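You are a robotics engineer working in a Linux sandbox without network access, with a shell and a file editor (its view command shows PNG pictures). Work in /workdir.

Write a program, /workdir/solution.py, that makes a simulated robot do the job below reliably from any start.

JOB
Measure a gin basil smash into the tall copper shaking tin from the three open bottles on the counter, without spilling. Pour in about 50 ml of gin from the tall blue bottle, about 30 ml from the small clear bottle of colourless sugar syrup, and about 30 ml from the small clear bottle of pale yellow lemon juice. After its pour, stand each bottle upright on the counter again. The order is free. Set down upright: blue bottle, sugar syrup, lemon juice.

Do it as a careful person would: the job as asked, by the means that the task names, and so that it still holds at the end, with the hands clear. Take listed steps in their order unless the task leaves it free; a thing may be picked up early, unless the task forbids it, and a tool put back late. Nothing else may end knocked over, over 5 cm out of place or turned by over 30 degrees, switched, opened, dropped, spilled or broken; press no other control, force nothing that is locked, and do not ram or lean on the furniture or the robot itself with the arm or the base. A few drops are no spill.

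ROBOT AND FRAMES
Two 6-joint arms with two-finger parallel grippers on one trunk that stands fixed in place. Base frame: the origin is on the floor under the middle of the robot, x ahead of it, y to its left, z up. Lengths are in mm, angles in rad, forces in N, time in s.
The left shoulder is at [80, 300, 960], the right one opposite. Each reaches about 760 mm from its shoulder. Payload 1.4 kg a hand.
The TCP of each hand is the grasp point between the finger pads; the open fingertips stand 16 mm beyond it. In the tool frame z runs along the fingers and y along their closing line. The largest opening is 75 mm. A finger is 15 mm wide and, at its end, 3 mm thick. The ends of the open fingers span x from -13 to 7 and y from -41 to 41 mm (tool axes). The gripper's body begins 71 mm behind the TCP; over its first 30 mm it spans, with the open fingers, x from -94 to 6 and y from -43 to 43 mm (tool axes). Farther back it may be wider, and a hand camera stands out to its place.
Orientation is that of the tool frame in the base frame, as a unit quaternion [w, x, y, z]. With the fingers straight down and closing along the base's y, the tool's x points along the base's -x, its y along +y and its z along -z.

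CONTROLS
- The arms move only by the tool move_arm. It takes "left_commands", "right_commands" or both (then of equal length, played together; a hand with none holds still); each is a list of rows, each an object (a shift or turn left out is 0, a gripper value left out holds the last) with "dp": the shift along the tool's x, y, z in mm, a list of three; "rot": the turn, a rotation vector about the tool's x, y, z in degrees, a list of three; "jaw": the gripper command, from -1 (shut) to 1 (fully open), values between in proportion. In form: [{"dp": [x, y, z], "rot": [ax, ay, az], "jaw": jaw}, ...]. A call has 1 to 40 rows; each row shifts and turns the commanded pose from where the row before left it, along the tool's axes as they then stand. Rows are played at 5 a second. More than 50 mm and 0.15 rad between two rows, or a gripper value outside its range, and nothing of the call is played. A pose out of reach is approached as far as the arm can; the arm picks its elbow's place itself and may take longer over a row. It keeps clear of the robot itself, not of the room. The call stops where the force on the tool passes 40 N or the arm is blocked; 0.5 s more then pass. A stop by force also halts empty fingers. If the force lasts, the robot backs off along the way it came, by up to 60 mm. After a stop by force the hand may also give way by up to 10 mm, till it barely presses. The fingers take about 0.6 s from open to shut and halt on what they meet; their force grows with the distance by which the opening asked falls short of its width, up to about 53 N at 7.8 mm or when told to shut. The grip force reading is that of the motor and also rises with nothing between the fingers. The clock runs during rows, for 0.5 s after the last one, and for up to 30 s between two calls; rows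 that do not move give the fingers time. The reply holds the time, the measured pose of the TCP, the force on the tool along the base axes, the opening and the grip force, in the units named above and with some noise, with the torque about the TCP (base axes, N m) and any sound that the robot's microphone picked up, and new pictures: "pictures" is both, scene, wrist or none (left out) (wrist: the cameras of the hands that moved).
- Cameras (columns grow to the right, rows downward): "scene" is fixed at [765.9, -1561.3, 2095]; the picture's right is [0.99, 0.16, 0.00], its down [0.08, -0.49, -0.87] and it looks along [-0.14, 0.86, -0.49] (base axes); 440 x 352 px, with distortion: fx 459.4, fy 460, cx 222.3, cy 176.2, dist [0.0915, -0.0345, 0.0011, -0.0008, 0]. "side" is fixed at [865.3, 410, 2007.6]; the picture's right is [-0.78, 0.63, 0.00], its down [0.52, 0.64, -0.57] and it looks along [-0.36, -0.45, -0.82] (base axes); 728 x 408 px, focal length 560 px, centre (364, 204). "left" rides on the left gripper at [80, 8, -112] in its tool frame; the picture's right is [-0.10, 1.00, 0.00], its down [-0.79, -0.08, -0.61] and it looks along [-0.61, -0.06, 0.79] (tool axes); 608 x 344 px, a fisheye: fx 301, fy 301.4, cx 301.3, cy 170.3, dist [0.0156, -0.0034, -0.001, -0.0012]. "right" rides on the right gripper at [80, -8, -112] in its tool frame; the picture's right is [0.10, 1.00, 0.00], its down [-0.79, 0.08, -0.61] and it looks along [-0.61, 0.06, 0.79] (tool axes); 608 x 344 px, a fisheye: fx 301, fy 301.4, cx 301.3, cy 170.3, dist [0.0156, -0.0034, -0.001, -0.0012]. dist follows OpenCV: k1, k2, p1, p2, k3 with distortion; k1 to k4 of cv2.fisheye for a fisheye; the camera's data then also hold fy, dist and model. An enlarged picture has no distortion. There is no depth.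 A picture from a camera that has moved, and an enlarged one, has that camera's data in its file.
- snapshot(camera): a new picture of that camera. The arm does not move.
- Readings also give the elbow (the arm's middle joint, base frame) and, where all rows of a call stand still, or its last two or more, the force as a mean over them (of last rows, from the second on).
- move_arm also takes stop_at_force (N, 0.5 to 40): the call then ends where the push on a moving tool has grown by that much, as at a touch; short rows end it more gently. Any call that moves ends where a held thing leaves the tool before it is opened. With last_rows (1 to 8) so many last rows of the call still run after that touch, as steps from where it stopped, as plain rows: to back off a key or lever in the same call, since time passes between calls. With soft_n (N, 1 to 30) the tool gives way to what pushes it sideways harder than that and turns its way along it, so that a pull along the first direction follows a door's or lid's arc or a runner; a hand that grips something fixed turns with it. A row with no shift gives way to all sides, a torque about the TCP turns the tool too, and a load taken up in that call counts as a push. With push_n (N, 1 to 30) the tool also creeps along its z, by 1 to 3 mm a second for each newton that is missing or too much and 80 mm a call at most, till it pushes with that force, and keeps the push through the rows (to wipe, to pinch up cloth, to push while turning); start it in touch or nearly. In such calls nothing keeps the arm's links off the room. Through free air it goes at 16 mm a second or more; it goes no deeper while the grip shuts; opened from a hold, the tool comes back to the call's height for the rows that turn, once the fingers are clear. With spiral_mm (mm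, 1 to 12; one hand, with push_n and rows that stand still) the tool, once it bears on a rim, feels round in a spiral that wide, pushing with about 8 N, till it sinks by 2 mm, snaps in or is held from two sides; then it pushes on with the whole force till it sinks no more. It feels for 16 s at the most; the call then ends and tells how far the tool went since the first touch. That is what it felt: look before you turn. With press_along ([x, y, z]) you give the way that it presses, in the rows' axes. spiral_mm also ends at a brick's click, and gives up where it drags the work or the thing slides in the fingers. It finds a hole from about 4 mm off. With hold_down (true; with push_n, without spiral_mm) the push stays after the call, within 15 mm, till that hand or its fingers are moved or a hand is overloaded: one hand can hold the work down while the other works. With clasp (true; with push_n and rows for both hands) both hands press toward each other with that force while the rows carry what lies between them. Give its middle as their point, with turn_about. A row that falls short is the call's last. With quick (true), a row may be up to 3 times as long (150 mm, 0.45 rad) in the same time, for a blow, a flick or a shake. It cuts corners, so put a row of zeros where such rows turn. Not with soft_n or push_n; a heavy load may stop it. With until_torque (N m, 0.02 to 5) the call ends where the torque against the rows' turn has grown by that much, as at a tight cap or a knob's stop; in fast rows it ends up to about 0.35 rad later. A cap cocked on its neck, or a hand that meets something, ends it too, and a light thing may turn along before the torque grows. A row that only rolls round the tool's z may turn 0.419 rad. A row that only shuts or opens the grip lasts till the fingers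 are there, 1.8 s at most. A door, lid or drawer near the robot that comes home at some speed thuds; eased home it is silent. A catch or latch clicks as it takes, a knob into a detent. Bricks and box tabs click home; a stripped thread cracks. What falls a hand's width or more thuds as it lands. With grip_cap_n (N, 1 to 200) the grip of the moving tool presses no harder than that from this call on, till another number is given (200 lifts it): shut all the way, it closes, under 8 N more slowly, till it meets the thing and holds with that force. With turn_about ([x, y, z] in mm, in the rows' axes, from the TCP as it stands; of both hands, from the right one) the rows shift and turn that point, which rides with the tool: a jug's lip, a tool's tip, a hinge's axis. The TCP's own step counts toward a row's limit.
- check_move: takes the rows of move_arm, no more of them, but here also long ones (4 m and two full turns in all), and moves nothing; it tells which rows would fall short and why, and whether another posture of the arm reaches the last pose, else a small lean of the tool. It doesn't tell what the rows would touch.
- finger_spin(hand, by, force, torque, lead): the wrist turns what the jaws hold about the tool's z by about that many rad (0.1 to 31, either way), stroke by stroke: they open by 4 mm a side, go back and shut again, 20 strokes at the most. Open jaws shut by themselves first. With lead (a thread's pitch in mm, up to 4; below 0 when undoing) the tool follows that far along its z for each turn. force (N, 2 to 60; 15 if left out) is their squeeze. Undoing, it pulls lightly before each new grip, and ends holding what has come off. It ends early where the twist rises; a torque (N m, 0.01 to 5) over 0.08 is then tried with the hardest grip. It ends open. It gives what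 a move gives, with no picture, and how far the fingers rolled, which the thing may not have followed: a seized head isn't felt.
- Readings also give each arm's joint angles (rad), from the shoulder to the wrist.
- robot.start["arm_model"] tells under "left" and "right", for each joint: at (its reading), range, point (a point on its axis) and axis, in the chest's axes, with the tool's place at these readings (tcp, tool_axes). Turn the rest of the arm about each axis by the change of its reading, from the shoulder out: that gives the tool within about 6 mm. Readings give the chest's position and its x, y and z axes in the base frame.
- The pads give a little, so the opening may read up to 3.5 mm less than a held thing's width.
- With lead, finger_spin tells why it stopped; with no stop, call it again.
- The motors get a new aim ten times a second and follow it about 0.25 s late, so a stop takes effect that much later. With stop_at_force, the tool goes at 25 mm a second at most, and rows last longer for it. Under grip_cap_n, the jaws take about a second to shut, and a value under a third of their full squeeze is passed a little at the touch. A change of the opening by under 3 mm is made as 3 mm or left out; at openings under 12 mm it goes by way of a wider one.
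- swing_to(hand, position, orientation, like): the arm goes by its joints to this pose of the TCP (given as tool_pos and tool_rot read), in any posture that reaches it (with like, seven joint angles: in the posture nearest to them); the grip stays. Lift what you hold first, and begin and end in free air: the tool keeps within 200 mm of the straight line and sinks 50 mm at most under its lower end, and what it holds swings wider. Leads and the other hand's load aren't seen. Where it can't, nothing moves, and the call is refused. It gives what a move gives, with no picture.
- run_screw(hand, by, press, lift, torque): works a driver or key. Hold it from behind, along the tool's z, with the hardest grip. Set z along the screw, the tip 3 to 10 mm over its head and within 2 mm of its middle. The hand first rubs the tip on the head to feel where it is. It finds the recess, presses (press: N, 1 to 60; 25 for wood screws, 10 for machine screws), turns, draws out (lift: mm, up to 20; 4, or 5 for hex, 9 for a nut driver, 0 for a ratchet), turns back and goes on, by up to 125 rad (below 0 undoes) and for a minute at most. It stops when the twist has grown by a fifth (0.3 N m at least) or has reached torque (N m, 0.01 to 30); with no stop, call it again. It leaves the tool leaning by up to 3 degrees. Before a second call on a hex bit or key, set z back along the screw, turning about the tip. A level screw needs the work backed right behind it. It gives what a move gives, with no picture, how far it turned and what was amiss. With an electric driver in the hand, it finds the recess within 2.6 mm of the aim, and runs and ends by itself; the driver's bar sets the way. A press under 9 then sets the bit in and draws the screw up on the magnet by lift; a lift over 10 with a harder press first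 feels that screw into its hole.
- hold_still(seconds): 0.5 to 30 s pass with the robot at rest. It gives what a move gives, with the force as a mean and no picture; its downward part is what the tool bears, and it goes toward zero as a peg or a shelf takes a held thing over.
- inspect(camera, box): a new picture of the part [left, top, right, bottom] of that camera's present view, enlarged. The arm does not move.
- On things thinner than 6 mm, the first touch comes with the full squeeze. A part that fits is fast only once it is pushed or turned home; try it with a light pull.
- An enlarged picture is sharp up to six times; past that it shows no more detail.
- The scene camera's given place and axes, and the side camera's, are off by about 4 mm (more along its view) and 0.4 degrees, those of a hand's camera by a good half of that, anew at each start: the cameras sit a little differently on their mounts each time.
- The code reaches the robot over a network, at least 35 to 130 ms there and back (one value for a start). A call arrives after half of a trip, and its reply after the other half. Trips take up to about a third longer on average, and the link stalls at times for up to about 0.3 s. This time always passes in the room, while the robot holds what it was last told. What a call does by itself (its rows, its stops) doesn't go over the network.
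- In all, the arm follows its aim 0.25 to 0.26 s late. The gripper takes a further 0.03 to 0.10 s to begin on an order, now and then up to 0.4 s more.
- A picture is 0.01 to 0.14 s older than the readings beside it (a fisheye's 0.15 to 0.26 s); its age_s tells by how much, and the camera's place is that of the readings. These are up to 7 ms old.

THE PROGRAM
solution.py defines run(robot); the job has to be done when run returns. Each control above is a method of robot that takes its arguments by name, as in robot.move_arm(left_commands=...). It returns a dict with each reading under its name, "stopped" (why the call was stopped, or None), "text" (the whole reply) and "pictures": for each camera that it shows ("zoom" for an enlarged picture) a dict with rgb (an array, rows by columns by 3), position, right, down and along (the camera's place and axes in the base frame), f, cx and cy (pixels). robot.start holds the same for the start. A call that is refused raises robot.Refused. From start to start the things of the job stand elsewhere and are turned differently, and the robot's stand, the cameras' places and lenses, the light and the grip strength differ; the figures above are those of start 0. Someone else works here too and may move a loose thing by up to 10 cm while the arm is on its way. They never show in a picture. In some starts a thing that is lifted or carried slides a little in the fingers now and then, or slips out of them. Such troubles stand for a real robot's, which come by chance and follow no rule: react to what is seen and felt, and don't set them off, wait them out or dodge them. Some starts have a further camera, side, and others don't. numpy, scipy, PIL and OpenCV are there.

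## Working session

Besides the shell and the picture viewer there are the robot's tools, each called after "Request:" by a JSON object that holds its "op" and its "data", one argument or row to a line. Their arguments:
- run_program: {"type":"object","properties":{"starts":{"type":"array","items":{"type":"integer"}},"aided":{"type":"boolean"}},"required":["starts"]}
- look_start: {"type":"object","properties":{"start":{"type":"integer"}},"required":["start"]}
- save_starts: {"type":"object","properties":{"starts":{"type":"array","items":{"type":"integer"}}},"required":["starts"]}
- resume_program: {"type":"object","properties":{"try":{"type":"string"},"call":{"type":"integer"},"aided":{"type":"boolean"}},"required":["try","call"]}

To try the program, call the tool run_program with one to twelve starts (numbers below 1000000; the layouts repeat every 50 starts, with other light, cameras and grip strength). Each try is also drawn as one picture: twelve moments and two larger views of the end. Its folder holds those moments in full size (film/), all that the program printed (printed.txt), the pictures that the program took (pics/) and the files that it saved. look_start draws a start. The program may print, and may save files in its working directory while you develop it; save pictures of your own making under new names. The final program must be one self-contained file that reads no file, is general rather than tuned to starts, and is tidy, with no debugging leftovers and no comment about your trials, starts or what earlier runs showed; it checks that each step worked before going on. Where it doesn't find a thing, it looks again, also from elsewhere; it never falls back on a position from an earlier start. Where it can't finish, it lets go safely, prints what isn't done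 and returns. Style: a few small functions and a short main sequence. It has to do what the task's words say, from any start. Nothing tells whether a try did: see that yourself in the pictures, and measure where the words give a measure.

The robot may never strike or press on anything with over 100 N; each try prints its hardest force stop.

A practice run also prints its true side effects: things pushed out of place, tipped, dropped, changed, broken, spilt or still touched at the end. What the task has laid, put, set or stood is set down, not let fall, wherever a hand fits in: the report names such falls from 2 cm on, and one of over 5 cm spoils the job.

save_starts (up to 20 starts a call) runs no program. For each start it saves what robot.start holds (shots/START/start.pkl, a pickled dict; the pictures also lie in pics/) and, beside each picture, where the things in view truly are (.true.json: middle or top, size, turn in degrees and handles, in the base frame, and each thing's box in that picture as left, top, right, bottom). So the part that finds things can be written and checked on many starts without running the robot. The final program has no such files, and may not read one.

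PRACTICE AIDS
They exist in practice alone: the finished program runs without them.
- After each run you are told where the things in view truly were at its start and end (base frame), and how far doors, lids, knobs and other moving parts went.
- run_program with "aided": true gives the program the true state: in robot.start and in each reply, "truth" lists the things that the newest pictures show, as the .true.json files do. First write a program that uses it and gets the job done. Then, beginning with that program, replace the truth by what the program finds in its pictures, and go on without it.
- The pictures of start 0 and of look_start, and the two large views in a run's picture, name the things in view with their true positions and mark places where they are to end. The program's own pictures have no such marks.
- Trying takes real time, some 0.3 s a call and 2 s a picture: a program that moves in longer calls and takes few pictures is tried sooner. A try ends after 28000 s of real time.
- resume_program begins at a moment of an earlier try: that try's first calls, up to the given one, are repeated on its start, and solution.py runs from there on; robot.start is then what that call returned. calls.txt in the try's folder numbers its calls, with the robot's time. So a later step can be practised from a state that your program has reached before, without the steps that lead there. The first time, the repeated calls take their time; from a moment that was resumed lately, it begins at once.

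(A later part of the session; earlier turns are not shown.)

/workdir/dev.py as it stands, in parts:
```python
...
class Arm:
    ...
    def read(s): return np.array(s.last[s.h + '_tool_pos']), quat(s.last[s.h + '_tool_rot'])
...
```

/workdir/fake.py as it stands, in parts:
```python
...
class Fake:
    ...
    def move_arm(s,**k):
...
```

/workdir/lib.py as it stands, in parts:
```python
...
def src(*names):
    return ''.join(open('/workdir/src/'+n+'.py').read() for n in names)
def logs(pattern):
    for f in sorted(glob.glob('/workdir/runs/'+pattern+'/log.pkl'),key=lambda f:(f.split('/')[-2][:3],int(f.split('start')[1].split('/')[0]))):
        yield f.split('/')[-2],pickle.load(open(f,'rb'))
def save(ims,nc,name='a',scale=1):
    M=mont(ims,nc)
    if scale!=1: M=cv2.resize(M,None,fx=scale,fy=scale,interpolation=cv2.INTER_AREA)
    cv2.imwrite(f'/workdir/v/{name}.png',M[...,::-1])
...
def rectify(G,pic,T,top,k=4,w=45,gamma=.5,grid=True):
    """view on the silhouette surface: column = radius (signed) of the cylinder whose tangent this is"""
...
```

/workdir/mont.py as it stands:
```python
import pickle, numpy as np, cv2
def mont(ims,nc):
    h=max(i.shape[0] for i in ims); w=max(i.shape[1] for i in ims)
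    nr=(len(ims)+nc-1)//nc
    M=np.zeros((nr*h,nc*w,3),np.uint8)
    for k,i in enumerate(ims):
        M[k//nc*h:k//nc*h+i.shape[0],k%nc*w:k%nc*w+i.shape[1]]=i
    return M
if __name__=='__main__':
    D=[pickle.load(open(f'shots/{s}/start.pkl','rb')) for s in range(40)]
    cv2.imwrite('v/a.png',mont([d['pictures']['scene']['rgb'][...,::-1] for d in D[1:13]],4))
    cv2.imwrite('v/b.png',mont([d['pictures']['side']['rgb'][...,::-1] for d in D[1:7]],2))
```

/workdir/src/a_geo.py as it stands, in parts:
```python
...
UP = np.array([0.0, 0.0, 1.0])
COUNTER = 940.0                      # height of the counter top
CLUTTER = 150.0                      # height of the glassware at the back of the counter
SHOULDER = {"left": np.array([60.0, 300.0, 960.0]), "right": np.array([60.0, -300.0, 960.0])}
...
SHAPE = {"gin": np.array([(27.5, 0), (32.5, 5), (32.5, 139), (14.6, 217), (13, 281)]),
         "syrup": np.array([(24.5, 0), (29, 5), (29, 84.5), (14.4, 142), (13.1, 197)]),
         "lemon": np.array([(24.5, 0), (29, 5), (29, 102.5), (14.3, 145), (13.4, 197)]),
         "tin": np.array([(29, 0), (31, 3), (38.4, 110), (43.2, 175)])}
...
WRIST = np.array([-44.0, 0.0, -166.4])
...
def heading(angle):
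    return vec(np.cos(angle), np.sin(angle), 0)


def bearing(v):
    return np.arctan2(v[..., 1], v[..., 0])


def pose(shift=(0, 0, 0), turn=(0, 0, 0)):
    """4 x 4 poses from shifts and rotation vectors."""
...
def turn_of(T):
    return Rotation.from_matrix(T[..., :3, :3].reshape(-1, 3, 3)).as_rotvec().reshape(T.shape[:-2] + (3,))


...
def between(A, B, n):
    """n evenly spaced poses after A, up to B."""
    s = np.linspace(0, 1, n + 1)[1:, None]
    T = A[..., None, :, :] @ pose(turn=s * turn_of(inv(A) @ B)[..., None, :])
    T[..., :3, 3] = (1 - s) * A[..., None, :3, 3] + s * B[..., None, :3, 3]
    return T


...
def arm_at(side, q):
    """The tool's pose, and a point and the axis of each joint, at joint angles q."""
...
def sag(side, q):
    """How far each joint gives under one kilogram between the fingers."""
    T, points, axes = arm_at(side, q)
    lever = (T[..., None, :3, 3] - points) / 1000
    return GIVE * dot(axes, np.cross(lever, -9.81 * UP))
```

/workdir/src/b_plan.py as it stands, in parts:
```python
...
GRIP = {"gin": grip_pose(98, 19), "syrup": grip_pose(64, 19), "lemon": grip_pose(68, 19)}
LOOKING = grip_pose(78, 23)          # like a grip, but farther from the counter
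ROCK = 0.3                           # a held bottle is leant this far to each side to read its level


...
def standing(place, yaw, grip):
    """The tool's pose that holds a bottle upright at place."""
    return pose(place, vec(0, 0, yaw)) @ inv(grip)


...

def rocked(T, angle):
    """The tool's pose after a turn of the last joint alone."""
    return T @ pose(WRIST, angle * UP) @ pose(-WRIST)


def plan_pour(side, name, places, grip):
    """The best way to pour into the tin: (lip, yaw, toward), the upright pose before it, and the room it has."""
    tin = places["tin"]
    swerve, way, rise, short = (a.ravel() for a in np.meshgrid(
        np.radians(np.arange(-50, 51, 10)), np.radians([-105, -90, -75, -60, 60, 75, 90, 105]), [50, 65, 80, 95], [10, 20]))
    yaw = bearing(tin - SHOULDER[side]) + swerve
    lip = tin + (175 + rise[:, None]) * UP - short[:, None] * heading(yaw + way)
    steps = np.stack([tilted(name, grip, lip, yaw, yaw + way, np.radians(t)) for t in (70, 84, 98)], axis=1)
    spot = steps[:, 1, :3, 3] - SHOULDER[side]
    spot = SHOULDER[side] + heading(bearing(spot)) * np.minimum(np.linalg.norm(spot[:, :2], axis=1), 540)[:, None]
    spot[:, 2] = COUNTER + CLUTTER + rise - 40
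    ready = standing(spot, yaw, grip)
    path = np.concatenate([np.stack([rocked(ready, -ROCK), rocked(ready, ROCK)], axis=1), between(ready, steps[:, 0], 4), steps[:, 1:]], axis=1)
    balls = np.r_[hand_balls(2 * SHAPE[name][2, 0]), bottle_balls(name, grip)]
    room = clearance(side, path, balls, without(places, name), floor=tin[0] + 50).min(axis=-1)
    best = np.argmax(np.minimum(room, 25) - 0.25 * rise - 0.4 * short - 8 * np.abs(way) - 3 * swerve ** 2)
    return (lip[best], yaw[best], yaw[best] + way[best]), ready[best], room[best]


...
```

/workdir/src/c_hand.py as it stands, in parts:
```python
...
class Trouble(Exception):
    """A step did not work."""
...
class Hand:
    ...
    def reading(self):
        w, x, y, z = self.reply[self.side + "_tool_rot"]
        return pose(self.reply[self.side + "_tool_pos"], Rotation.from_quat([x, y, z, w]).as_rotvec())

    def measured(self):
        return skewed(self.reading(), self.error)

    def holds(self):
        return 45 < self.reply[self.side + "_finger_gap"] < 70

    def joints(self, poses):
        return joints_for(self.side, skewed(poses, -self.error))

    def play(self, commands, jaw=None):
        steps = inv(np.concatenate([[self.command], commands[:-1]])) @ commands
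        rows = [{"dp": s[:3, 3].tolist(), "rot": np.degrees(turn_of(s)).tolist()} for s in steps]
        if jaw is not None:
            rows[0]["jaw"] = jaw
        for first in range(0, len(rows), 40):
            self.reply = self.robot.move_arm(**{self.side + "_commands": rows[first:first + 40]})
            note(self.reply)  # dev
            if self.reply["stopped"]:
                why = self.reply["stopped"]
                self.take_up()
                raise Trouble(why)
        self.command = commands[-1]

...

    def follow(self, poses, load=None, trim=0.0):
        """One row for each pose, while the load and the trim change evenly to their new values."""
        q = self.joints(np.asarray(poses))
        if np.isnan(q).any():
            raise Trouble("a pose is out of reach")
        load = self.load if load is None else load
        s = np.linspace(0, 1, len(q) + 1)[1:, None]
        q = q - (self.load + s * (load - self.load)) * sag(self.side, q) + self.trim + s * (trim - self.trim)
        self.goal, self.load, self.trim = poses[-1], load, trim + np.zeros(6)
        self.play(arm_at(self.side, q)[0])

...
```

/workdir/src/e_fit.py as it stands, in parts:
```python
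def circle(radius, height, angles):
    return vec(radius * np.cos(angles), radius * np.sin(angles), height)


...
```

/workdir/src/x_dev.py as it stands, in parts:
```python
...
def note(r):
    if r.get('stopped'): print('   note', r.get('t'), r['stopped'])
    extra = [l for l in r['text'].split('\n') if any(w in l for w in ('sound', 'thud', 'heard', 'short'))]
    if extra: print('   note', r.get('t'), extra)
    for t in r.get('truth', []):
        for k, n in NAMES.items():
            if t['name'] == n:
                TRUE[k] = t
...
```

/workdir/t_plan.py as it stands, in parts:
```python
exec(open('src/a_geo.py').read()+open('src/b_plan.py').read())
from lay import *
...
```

View /workdir/v/a.png

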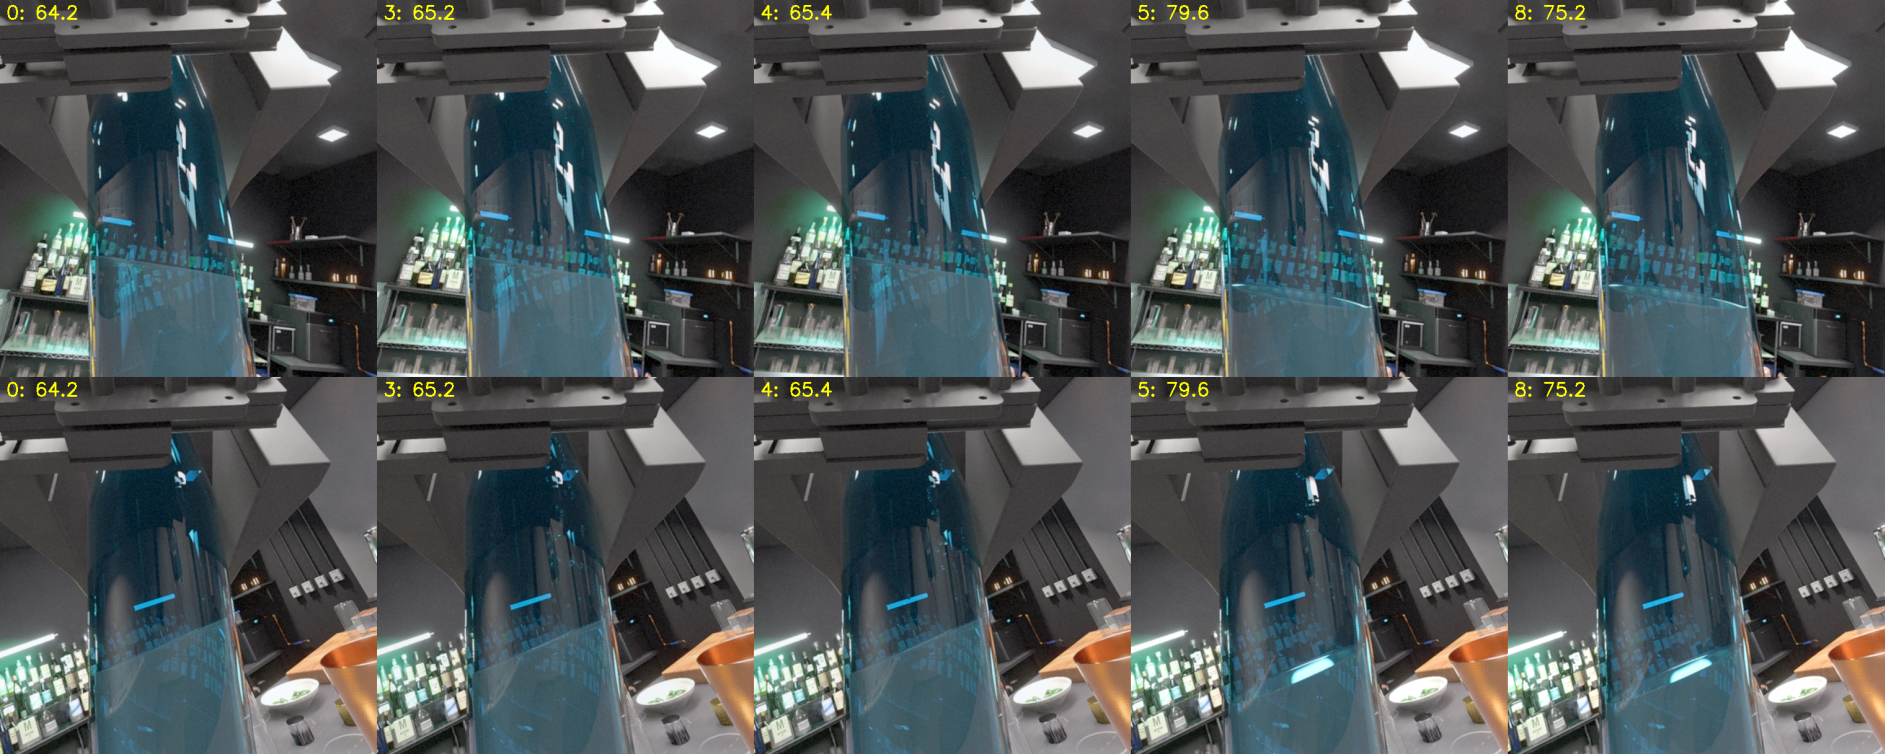

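```bash
cd /workdir; cat > tt.py <<'E'
from lib import *
exec(src('a_geo','b_plan','c_hand','d_cam','e_fit','f_find','g_level'))
G=globals(); ims=[]
for n,L in logs('027_start[348]'):
    for e in L:
        if e['tag']=='stand':
            im=rectify(G,e['pic'],e['B'],281,k=3.4,w=42,gamma=.5)
            for r,h in zip(np.interp(np.arange(0,281,3),*SHAPE['gin'].T[::-1]),np.arange(0,281,3)):
                for s in(-1,1): cv2.circle(im,(int((s*r+42)*3.4),int((291-h)*3.4)),1,(255,0,0),-1)
            ims.append(im); print(n,e['pic']['f'],np.linalg.norm(e['pic']['position']-e['B'][:3,3]))
save(ims,len(ims))
E
python3 tt.py
```

```text
027_start3 461.3 269.6497726487564
027_start4 461.0 264.87526410318134
027_start4 459.3 262.99869181625206
027_start8 461.6 266.2719696900528
```

View /workdir/v/a.png

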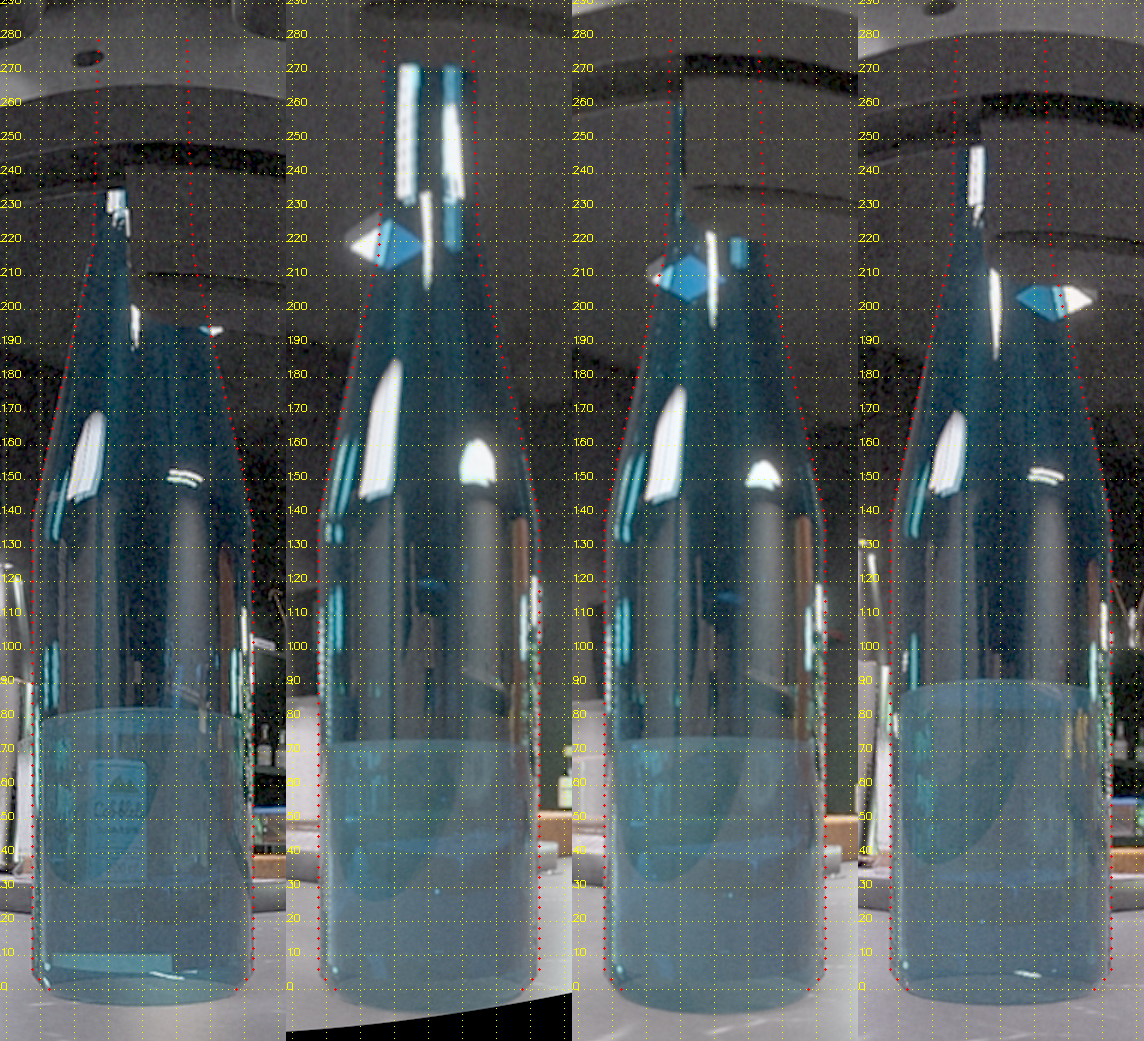

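View /workdir/runs/027_start4/film.png

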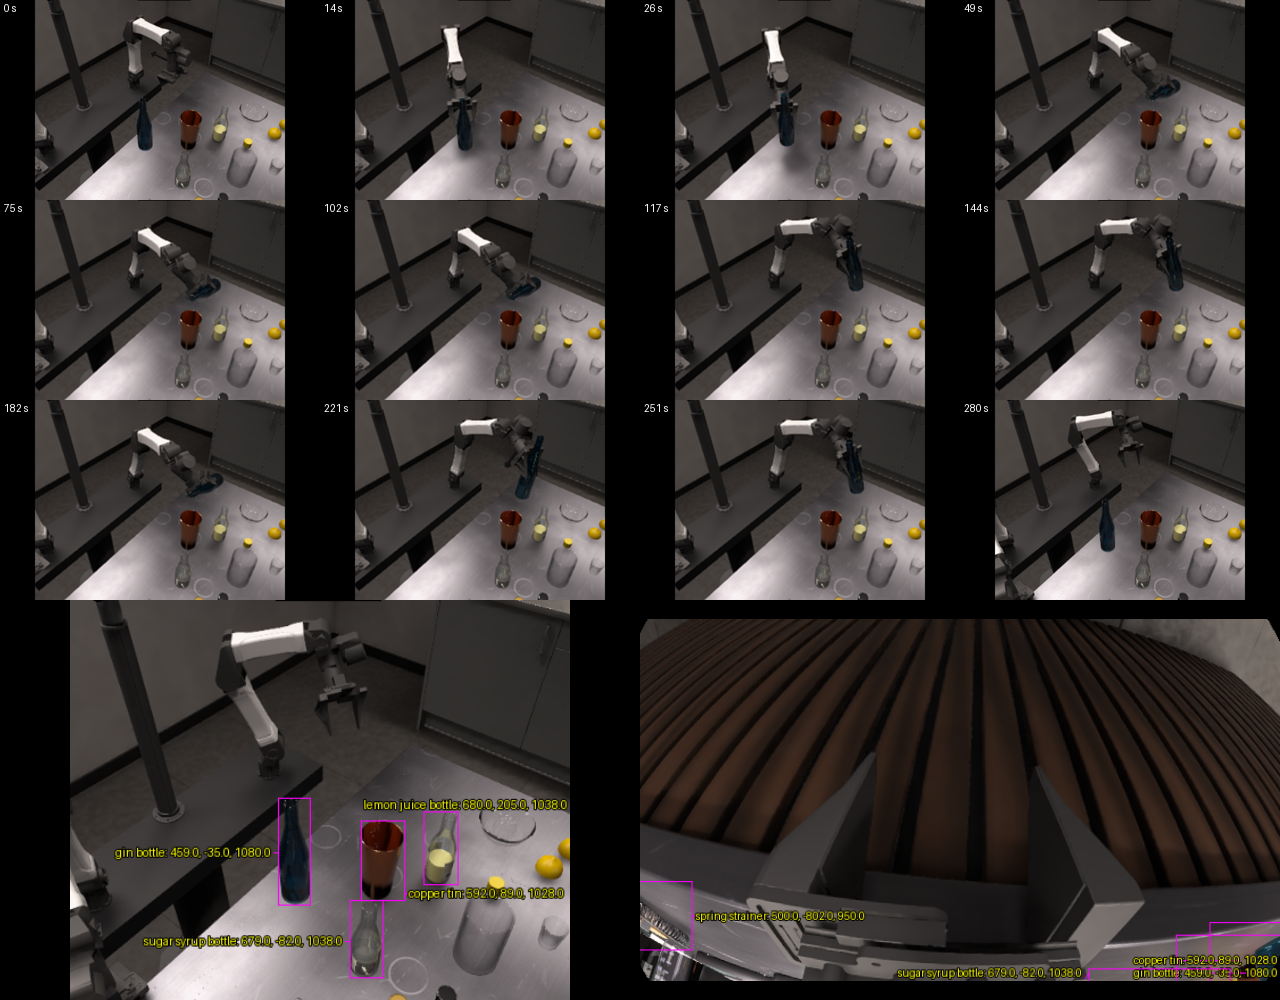

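```bash
cd /workdir; ls runs/027_start4/film runs/027_start4/pics | head -50; cat src/x_pour.py | head -80
```

```text
runs/027_start4/film:
00_0s.png
01_14s.png
02_26s.png
03_49s.png
04_75s.png
05_102s.png
06_117s.png
07_144s.png
08_182s.png
09_221s.png
10_251s.png
11_280s.png

runs/027_start4/pics:
000_left.json
000_left.png
000_right.json
000_right.png
000_scene.json
000_scene.png
000_side.json
000_side.png
004_scene.json
004_scene.png
006_zoom.json
006_zoom.png
010_zoom.json
010_zoom.png
023_zoom.json
023_zoom.png
027_zoom.json
027_zoom.png
034_zoom.json
034_zoom.png
038_zoom.json
038_zoom.png
045_zoom.json
045_zoom.png
049_zoom.json
049_zoom.png
056_zoom.json
056_zoom.png
060_zoom.json
060_zoom.png
067_zoom.json
067_zoom.png
071_zoom.json
071_zoom.png
078_zoom.json
def truth_line(h, name):
    note(h.robot.snapshot(camera='scene'))
    t = TRUE[name]; M = h.measured() @ GRIP[name]; c = carry(M, np.array([[0, 0, SHAPE[name][-1, 1] / 2]]))[0]
    return f"t {h.reply['t']} lag {(h.measured() - h.goal)[:3, 3]} true-model centre {np.array(t['centre']) - c} tilt true {t['tilt']} model {np.degrees(np.arccos(M[2, 2])):.1f} gap {h.gap()}"

def stand_look(h, name, P, doubt=20):
    pic = h.look(box_round(pose(P[name]), 45, -25, SHAPE[name][-1, 1] + 10))
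    B, s = fit_standing(pic, name, P[name], doubt)
    keep('stand', pic, name=name, B=B, tool=h.measured())
    old = P[name]; P[name] = h.correct(B)
    print('look', name, h.side, round(float(s), 2), P[name] - old, np.degrees(h.error[:2]), h.error[2])

def pick(h, name, P):
    grip = GRIP[name]
    yaw, room = plan_reach(h.side, name, P, grip)
    h.go(*plan_route(h.side, h.goal, standing(P[name] - 125 * heading(yaw), yaw, grip_pose(78, 23)), hand_balls(75), P, grip))
    stand_look(h, name, P)
    h.go(standing(P[name] - 45 * heading(yaw), yaw, grip)); h.settle()
    pic = h.look(box_round(pose(P[name]), 40, -10, 190))
    F = pose(P[name], vec(0, 0, yaw))
    B, s = fit(pic, name, F, F @ pose(70 * UP), np.array([8, 10, 5, 2, 2, 0]), 4000)
    keep('near', pic, name=name, B=B, tool=h.measured())
    print('near', round(float(s), 2), (np.linalg.inv(F) @ B @ pose(70 * UP))[:3, 3], np.degrees(turn_of(np.linalg.inv(F) @ B)))
    P[name] = np.r_[(B @ pose(70 * UP))[:2, 3], COUNTER]
    h.go(standing(P[name], yaw, grip), pace=10, trim=h.trim); h.settle()
    h.set_jaw(-1); print('closed', truth_line(h, name))
    h.centre = carry(grip, vec(0, 0, [100 if name == 'gin' else 72]))[0]
    h.go(pose(25 * UP) @ h.goal, load=MASS[name], rows=8); print('lifted', truth_line(h, name))
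    return yaw

def put(h, name, P, yaw):
    grip = GRIP[name]
    T = standing(P[name], yaw, grip)
    h.go(*plan_route(h.side, h.goal, pose(25 * UP) @ T, np.r_[hand_balls(60), bottle_balls(name, grip)], without(P, name), grip), pace=20); h.settle(3)
    h.go(T, load=0, rows=10); print('down', truth_line(h, name))
    h.set_jaw(1)
    h.go(standing(P[name] - 60 * heading(yaw), yaw, grip), standing(P[name] - 125 * heading(yaw), yaw, grip_pose(78, 23)), pace=15)
    stand_look(h, name, P)

def held_look(h, name, tag, **more):
    keep(tag, h.look(box_round(h.measured() @ GRIP[name], 30, 0, 170 if name == 'gin' else 130)), name=name, tool=h.measured(), t=h.reply['t'], **more)

def run(robot):
    note(robot.start)
    hands = {s: Hand(robot, s) for s in SHOULDER}
    P = true_places()
    try:
        for s, h in hands.items(): h.go(home(s))
        for name in DOSE:
            grip = GRIP[name]
            plans = {s: min(plan_reach(s, name, P, grip)[1], plan_pour(s, name, P, grip)[2]) for s in hands}
            s = max(plans, key=plans.get); h = hands[s]; print(name, plans)
            if plans[s] < 5: continue
            yaw = pick(h, name, P)
            way, ready, room = plan_pour(s, name, P, grip)
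            print('lip', way[0] - P['tin'], np.degrees(way[2] - way[1]))
            h.go(*plan_route(s, h.goal, ready, np.r_[hand_balls(60), bottle_balls(name, grip)], without(P, name), grip), pace=20, wait=8)
            print('ready', truth_line(h, name)); held_look(h, name, 'held')
            for tilt in TILTS[name]:
                arc = lambda a: tilted(name, grip, *way, np.radians(a))
                h.go(arc(70), pace=20); h.settle(3)
                h.follow(np.array([arc(a) for a in np.linspace(70, tilt, 11)[1:]]), trim=h.trim, wait=4)
                t0 = h.reply['t']
                keep('stream', enlarge(robot, 'scene', robot.start['pictures']['scene'], box_round(pose(way[0]), 80, -120, 40)), name=name)
                held_look(h, name, 'tilted', tilt=tilt)
                line = truth_line(h, name)
                h.follow(np.array([arc(a) for a in np.linspace(tilt, 70, 5)[1:]]), trim=h.trim)
                print(tilt, line, 'held', round(h.reply['t'] - t0 - 1.3, 1))
                h.go(ready, pace=20, wait=10); held_look(h, name, 'held', tilt=tilt)
            put(h, name, P, yaw)
            h.go(*plan_route(s, h.goal, home(s), hand_balls(75), P, grip))
    finally:
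        dump()
TILTS = {'gin': [78, 81, 84, 87, 90], 'syrup': [80, 83, 86, 89, 92], 'lemon': [80, 83, 86, 89, 92]}
```

```bash
cd /workdir; python3 - <<'E'
import re
s=open('src/c_hand.py').read()
a=s.index("    def play(self"); b=s.index("    def follow(self")
s=s[:a]+'''    def check(self, reply):
        """After a stop, take up the pose at which the tool has come to rest, and report the stop."""
        self.reply = reply
        note(self.reply)  # dev
        if reply["stopped"] or "out of reach" in reply["text"]:
            self.reply = self.robot.hold_still(seconds=1)
            self.load, self.goal, self.command = self.load * self.holds(), self.measured(), self.reading()
            with contextlib.suppress(Trouble):
                self.swing(self.goal, checked=False)
            raise Trouble(reply["stopped"] or "the arm fell short")

    def swing(self, T, checked=True):
        """Go to a pose by the joints."""
        q = self.joints(T)
        if np.isnan(q).any():
            raise Trouble("a pose is out of reach")
        command = arm_at(self.side, q - self.load * sag(self.side, q))[0]
        try:
            self.reply = self.robot.swing_to(hand=self.side, position=command[:3, 3].tolist(), like=self.reply[self.side + "_joint angles"],
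                                             orientation=np.roll(Rotation.from_matrix(command[:3, :3]).as_quat(), 1).tolist())
        except self.robot.Refused as refusal:
            raise Trouble(str(refusal)) from None
        self.goal, self.command, self.trim = T, command, np.zeros(6)
        if checked:
            self.check(self.reply)

    def play(self, commands, jaw=None):
        steps = inv(np.concatenate([[self.command], commands[:-1]])) @ commands
        rows = [{"dp": s[:3, 3].tolist(), "rot": np.degrees(turn_of(s)).tolist()} for s in steps]
        if jaw is not None:
            rows[0]["jaw"] = jaw
        for first in range(0, len(rows), 40):
            self.check(self.robot.move_arm(**{self.side + "_commands": rows[first:first + 40]}))
        self.command = commands[-1]

'''+s[b:]
open('src/c_hand.py','w').write(s)
s=open('src/b_plan.py').read()
s=s.replace('''    spot = steps[:, 1, :3, 3] - SHOULDER[side]
    spot = SHOULDER[side] + heading(bearing(spot)) * np.minimum(np.linalg.norm(spot[:, :2], axis=1), 540)[:, None]
    spot[:, 2] = COUNTER + CLUTTER + rise - 40
    ready = standing(spot, yaw, grip)
    path = np.concatenate([np.stack([rocked(ready, -ROCK), rocked(ready, ROCK)], axis=1), between(ready, steps[:, 0], 4), steps[:, 1:]], axis=1)
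''','''    spot = SHOULDER[side] + 420 * heading(bearing(steps[:, 1, :3, 3] - SHOULDER[side]))
    spot[:, 2] = COUNTER + CLUTTER + rise - 20
    ready = standing(spot, yaw, grip)
    path = np.concatenate([np.stack([*gauging(ready), pose(-30 * UP) @ ready], axis=1), between(ready, steps[:, 0], 5), steps[:, 1:]], axis=1)
''')
a=s.index("def rocked("); b=s.index("def plan_pour(")
s=s[:a]+'''def gauging(upright):
    """Two poses that lean a held bottle toward the camera and to either side, to show its level."""
    return [upright @ pose(turn=[0, 0.22, 0]) @ pose(WRIST, angle * UP) @ pose(-WRIST) for angle in (-0.3, 0.3)]


'''+s[b:]
s=s.replace('''ROCK = 0.3                           # a held bottle is leant this far to each side to read its level\n''','')
open('src/b_plan.py','w').write(s)
E
cat > tt.py <<'E'
from lib import *
exec(src('a_geo','b_plan'))
T=standing(np.array([400,0,1100.]),0,GRIP['gin'])
print(T.round(2)); print(gauging(T)[0].round(2)); print((gauging(T)[0]@GRIP['gin']).round(2))
E
python3 tt.py; cat t_plan.py lay.py
```

```text
[[  -0.3    0.     0.9  403. ]
 [   0.     1.     0.     0. ]
 [  -0.9    0.    -0.3 1198. ]
 [   0.     0.     0.     1. ]]
[[  -0.5   -0.1    0.8  404. ]
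 [  -0.3    1.     0.   -13. ]
 [  -0.8   -0.2   -0.5 1199.7]
 [   0.     0.     0.     1. ]]
[[   1.    -0.1    0.2  381.9]
 [   0.1    1.     0.3  -40.7]
 [  -0.2   -0.2    0.9 1108.2]
 [   0.     0.     0.     1. ]]
exec(open('src/a_geo.py').read()+open('src/b_plan.py').read())
from lay import *
import dev,time
T=pose([550,200,1050.]);T[:3,:3]=dev.tool(-20,17,40)
q=joints_for('left',T);print(q,dev.ik('left',T[:3,3],T[:3,:3]),np.abs(arm_at('left',q)[0]-T).max())
print(standing(np.array([500,0,940.]),0.,GRIP['syrup']),dev.tool(0,19))
t=time.time()
for s in range(40):
    P=layout(s); o=f'{s:2d} '
    for n in DOSE:
        o+=n[0].upper()+': '
        for h in ('left','right'):
            y,r=plan_reach(h,n,P,GRIP[n]); (lip,yaw,tw),rd,rp=plan_pour(h,n,P,GRIP[n])
            r2=plan_pour(h,n,{'tin':P['tin']},GRIP[n])[2]
            f=lambda x:'  -' if x<-500 else f'{min(x,99):3.0f}'
            o+=f'{h[0]} {f(r)} {f(rp)} {f(r2)} '+(f'(h{lip[2]-1115:.0f} w{np.degrees(tw-yaw):4.0f}) ' if rp>0 else ' '*12)
    print(o)
print(time.time()-t)
import json, glob, numpy as np
NAMES={'gin':'gin bottle','syrup':'sugar syrup bottle','lemon':'lemon juice bottle','tin':'copper tin'}
def layout(s):
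    T={}
    for f in glob.glob(f'/workdir/shots/{s}/pics/*.true.json'):
        for t in json.load(open(f))['things']: T[t['name']]=t
    return {k:np.array(T[n]['centre'][:2]+[940.]) for k,n in NAMES.items()}
```

```bash
cd /workdir; sed -i 's/pose(turn=\[0, 0.22, 0\])/pose(turn=[0, -0.22, 0])/' src/b_plan.py; python3 t_plan.py 2>&1 | tail -42 | cut -c1-200; grep -h "tilt true" runs/02[12]*/printed.txt | head -20 | cut -c1-170; python3 -c "
from lay import *
print(json.load(open('shots/0/pics/000_scene.true.json'))['things'][:2])"
```

```text
 [-0.95  0.   -0.33]]
 0 G: l  57  33  33 (h65 w -75) r  66  33  33 (h65 w -75) S: l  48  31  31 (h80 w -75) r  99  17  17 (h65 w  75) L: l   -  31  31 (h80 w -75) r   -   4  17 (h65 w  75) 
 1 G: l  60  33  33 (h65 w  75) r  86  33  33 (h65 w -60) S: l   -  31  31 (h80 w -75) r  68  24  31 (h65 w -60) L: l  99  31  31 (h80 w -75) r   -  21  30 (h65 w -60) 
 2 G: l  62  33  33 (h65 w  75) r  48  24  24 (h50 w -90) S: l  29  10  29 (h95 w -90) r  47 -43 -14             L: l  99  28  28 (h95 w -90) r  52 -45 -17             
 3 G: l  99  33  33 (h65 w  60) r  99  33  33 (h65 w -75) S: l   -  24  31 (h80 w  75) r  84  14  31 (h65 w -75) L: l  99  30  30 (h65 w -60) r   -  25  31 (h95 w -90) 
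 4 G: l  94  33  33 (h65 w -60) r  99  33  33 (h65 w -75) S: l   -  31  31 (h65 w -60) r  54  24  17 (h95 w -90) L: l  44  30  30 (h65 w -60) r   -  20  17 (h80 w -90) 
 5 G: l  99  24  24 (h65 w -90) r  76  33  33 (h65 w -75) S: l  49   3  29 (h65 w -90) r  99  31  31 (h80 w  75) L: l  90   4  28 (h65 w -90) r   -  30  31 (h80 w  75) 
 6 G: l  99   -   -             r  99  24  24 (h65 w -90) S: l   -   -   -             r  99  18  18 (h80 w -90) L: l  48   -   -             r   -  18  18 (h80 w -90) 
 7 G: l  86  24  24 (h50 w  60) r  61  33  33 (h65 w -75) S: l  57  22  22 (h50 w  60) r  93  31  31 (h80 w  75) L: l  35   1  18 (h50 w  75) r   -  19  31 (h95 w  75) 
 8 G: l  99  24  24 (h65 w  90) r  99  24  24 (h65 w -90) S: l   -   9  18 (h80 w  90) r  46 -29   5             L: l  84  18  18 (h80 w -90) r  50 -21  10             
 9 G: l  99  24  33 (h50 w  75) r  99  24  24 (h50 w -90) S: l  48 -12  29             r  99 -14 -14             L: l  87  28  28 (h95 w -90) r   -   -   -             
10 G: l  25  33  33 (h65 w  60) r  29  24  24 (h50 w -60) S: l -21  27  31 (h65 w -60) r  34  31  31 (h80 w -75) L: l  45  30  30 (h65 w -60) r   -  31  31 (h80 w -75) 
11 G: l  61  24  33 (h50 w  60) r  44  24  24 (h50 w -60) S: l  18  10  31 (h95 w -90) r  41  31  31 (h80 w  75) L: l  99  18  30 (h50 w -60) r  55  24  31 (h95 w  75) 
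12 G: l  73  24  24 (h65 w  90) r  89  24  24 (h50 w-105) S: l  36  20  20 (h95 w 105) r  39   -   -             L: l  84  19  19 (h95 w-105) r   -   -   -             
13 G: l  51  33  33 (h65 w  60) r  95  33  33 (h65 w -60) S: l   -  31  28 (h65 w  60) r  44  31  31 (h65 w -60) L: l  79  28  28 (h65 w -60) r  43  30  30 (h65 w -60) 
14 G: l  48  24  24 (h50 w  90) r  45  24  24 (h65 w -90) S: l   -   -   -             r  99  15  20 (h95 w 105) L: l  99   -   -             r   - -21  10             
15 G: l  79  24  24 (h65 w  90) r  92  33  33 (h65 w -75) S: l  35  -7   9             r  99  31  31 (h80 w  75) L: l  87  -5  -5             r  49   4  31 (h50 w  75) 
16 G: l  64  24  24 (h50 w  90) r  44  33  33 (h65 w -75) S: l  43 -10  -6             r  53  17  17 (h65 w  75) L: l  99  -5  -5             r   -  17  20 (h65 w  75) 
17 G: l  73  33  33 (h65 w  75) r  58  33  33 (h65 w -60) S: l   -  17  17 (h65 w -75) r  48  31  31 (h65 w  60) L: l  99  17  17 (h65 w -75) r   -  28  30 (h65 w  60) 
18 G: l  71  24  24 (h50 w  60) r  69  31  33 (h65 w -75) S: l   -   7  31 (h95 w -75) r  46  29  29 (h95 w  90) L: l  46  29  31 (h80 w -75) r -21   2  28 (h95 w  90) 
19 G: l  99  24  24 (h65 w  90) r  99   -   -             S: l   -   5   5 (h80 w 105) r  17   -   -             L: l  99  10  10 (h80 w-105) r   -   -   -             
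20 G: l  52  24  24 (h50 w  75) r  50  33  33 (h65 w -60) S: l   -  18  29 (h80 w -90) r  63  27  31 (h65 w  60) L: l  99  18  18 (h80 w -90) r   -  21  30 (h95 w  90) 
21 G: l  45  33  33 (h65 w  75) r  49   -   -             S: l  47  16  31 (h95 w -90) r  99   -   -             L: l  26  17  31 (h65 w -75) r  -2   -   -             
22 G: l  63  24  30 (h50 w  75) r  46  24  33 (h50 w -75) S: l -15   1  29 (h95 w -90) r  33  18  29 (h80 w  90) L: l  99  28  28 (h95 w -90) r  48   6  28 (h95 w  90) 
23 G: l  99  24  24 (h50 w  75) r  77  24  24 (h50 w -60) S: l   -   6  18 (h65 w -90) r  11  22  22 (h50 w  60) L: l  99   6  18 (h65 w -90) r   -  20  18 (h95 w  90) 
24 G: l  45  24  24 (h65 w  90) r  71  24  24 (h50 w -75) S: l  72   3  29 (h65 w  90) r  99  29  29 (h95 w  90) L: l  43  -1  28             r   -  24  28 (h95 w  90) 
25 G: l  74  26  33 (h65 w -60) r  58  33  33 (h65 w -75) S: l -16  31  31 (h80 w -75) r  46  18  29 (h80 w  90) L: l  86  18  30 (h50 w -60) r   -   7  28 (h95 w  90) 
26 G: l  45  33  33 (h65 w -75) r  55  20  24 (h50 w  90) S: l   -  17  17 (h65 w -75) r  43   5  29 (h80 w -90) L: l  40  17  17 (h65 w -75) r  40  23  28 (h95 w -90) 
27 G: l  99  24  24 (h50 w  75) r  99  33  33 (h65 w -75) S: l  64  -1  29             r  99  31  31 (h80 w  75) L: l  79 -10  18             r   -   9  31 (h80 w -90) 
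28 G: l  96  33  33 (h65 w  75) r  81  32  33 (h65 w -75) S: l  43  -8  31             r  86  22  17 (h95 w  90) L: l  88  31  31 (h80 w -75) r   -  15  17 (h95 w  90) 
29 G: l  72  24  24 (h65 w  90) r  47  33  33 (h65 w -75) S: l  22 -16  20             r  53  20  20 (h65 w  75) L: l  96 -18  19             r   -   8  20 (h95 w  90) 
30 G: l  99  24  24 (h65 w  90) r  99  33  33 (h65 w -75) S: l   -   1  20 (h65 w -90) r  52  17  31 (h65 w  75) L: l  99  20  20 (h80 w -90) r  49  -4  31             
31 G: l  99  24  24 (h65 w  90) r  99  24  24 (h50 w -60) S: l   -  18  18 (h80 w -90) r  54  14  31 (h80 w  75) L: l  99  18  18 (h80 w -90) r   -   5  31 (h65 w  75) 
32 G: l  99  24  24 (h65 w  90) r  95  24  24 (h65 w -90) S: l  -3   3  18 (h65 w  90) r  64  -4  20             L: l  46  20  20 (h80 w -90) r   - -23  19             
33 G: l  99   -   -             r  99  24  24 (h65 w -90) S: l  45   -   -             r  99  18  18 (h80 w  90) L: l  80   -   -             r   -  15  18 (h80 w -90) 
34 G: l  99  24  24 (h50 w  90) r  99  31  33 (h65 w -75) S: l   -   -   -             r  77  17  17 (h65 w  75) L: l  75   -   -             r   5   7  17 (h95 w  90) 
35 G: l  44   5  24 (h65 w -90) r  52  33  33 (h65 w  75) S: l  77  20  20 (h95 w 105) r  99  25  31 (h80 w -75) L: l  40  -3  19             r   -  31  31 (h80 w  75) 
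36 G: l  99  27  33 (h65 w  75) r  99  33  33 (h65 w -75) S: l -15 -11  17             r  58  29  29 (h95 w  90) L: l  48  17  17 (h65 w -75) r   -  -2  28             
37 G: l  22  24  24 (h50 w  75) r  45  24  33 (h50 w -75) S: l   -   7  29 (h80 w -90) r  99  20  20 (h65 w  75) L: l  36  13  28 (h80 w -90) r  10   6  20 (h95 w  90) 
38 G: l  99  24  24 (h65 w  90) r  99  33  33 (h65 w -75) S: l   -  -1  18             r  99  28  31 (h80 w  75) L: l  99  18  18 (h80 w -90) r  47  26  31 (h80 w  75) 
39 G: l  99  33  33 (h65 w  75) r  99  24  24 (h65 w -90) S: l   -  17  17 (h65 w -75) r  99  -6  -6             L: l  99  17  17 (h65 w -75) r   -  -5  -5             
33.072991132736206
[{'name': 'gin bottle', 'centre': [490.0, 4.0, 1080.0], 'size': [65.0, 65.0, 281.0], 'yaw': -100.0, 'tilt': 0, 'foot_top_z': [940.0, 1221.0], 'box': [212, 169, 228, 232]}, {'name': 'copper tin', 'centre': [633.0, 29.0, 1028.0], 'size': [88.0, 84.0, 175.0], 'yaw': -15.0, 'tilt': 0, 'foot_top_z': [940.0, 1115.0], 'box': [244, 187, 267, 233]}]
```

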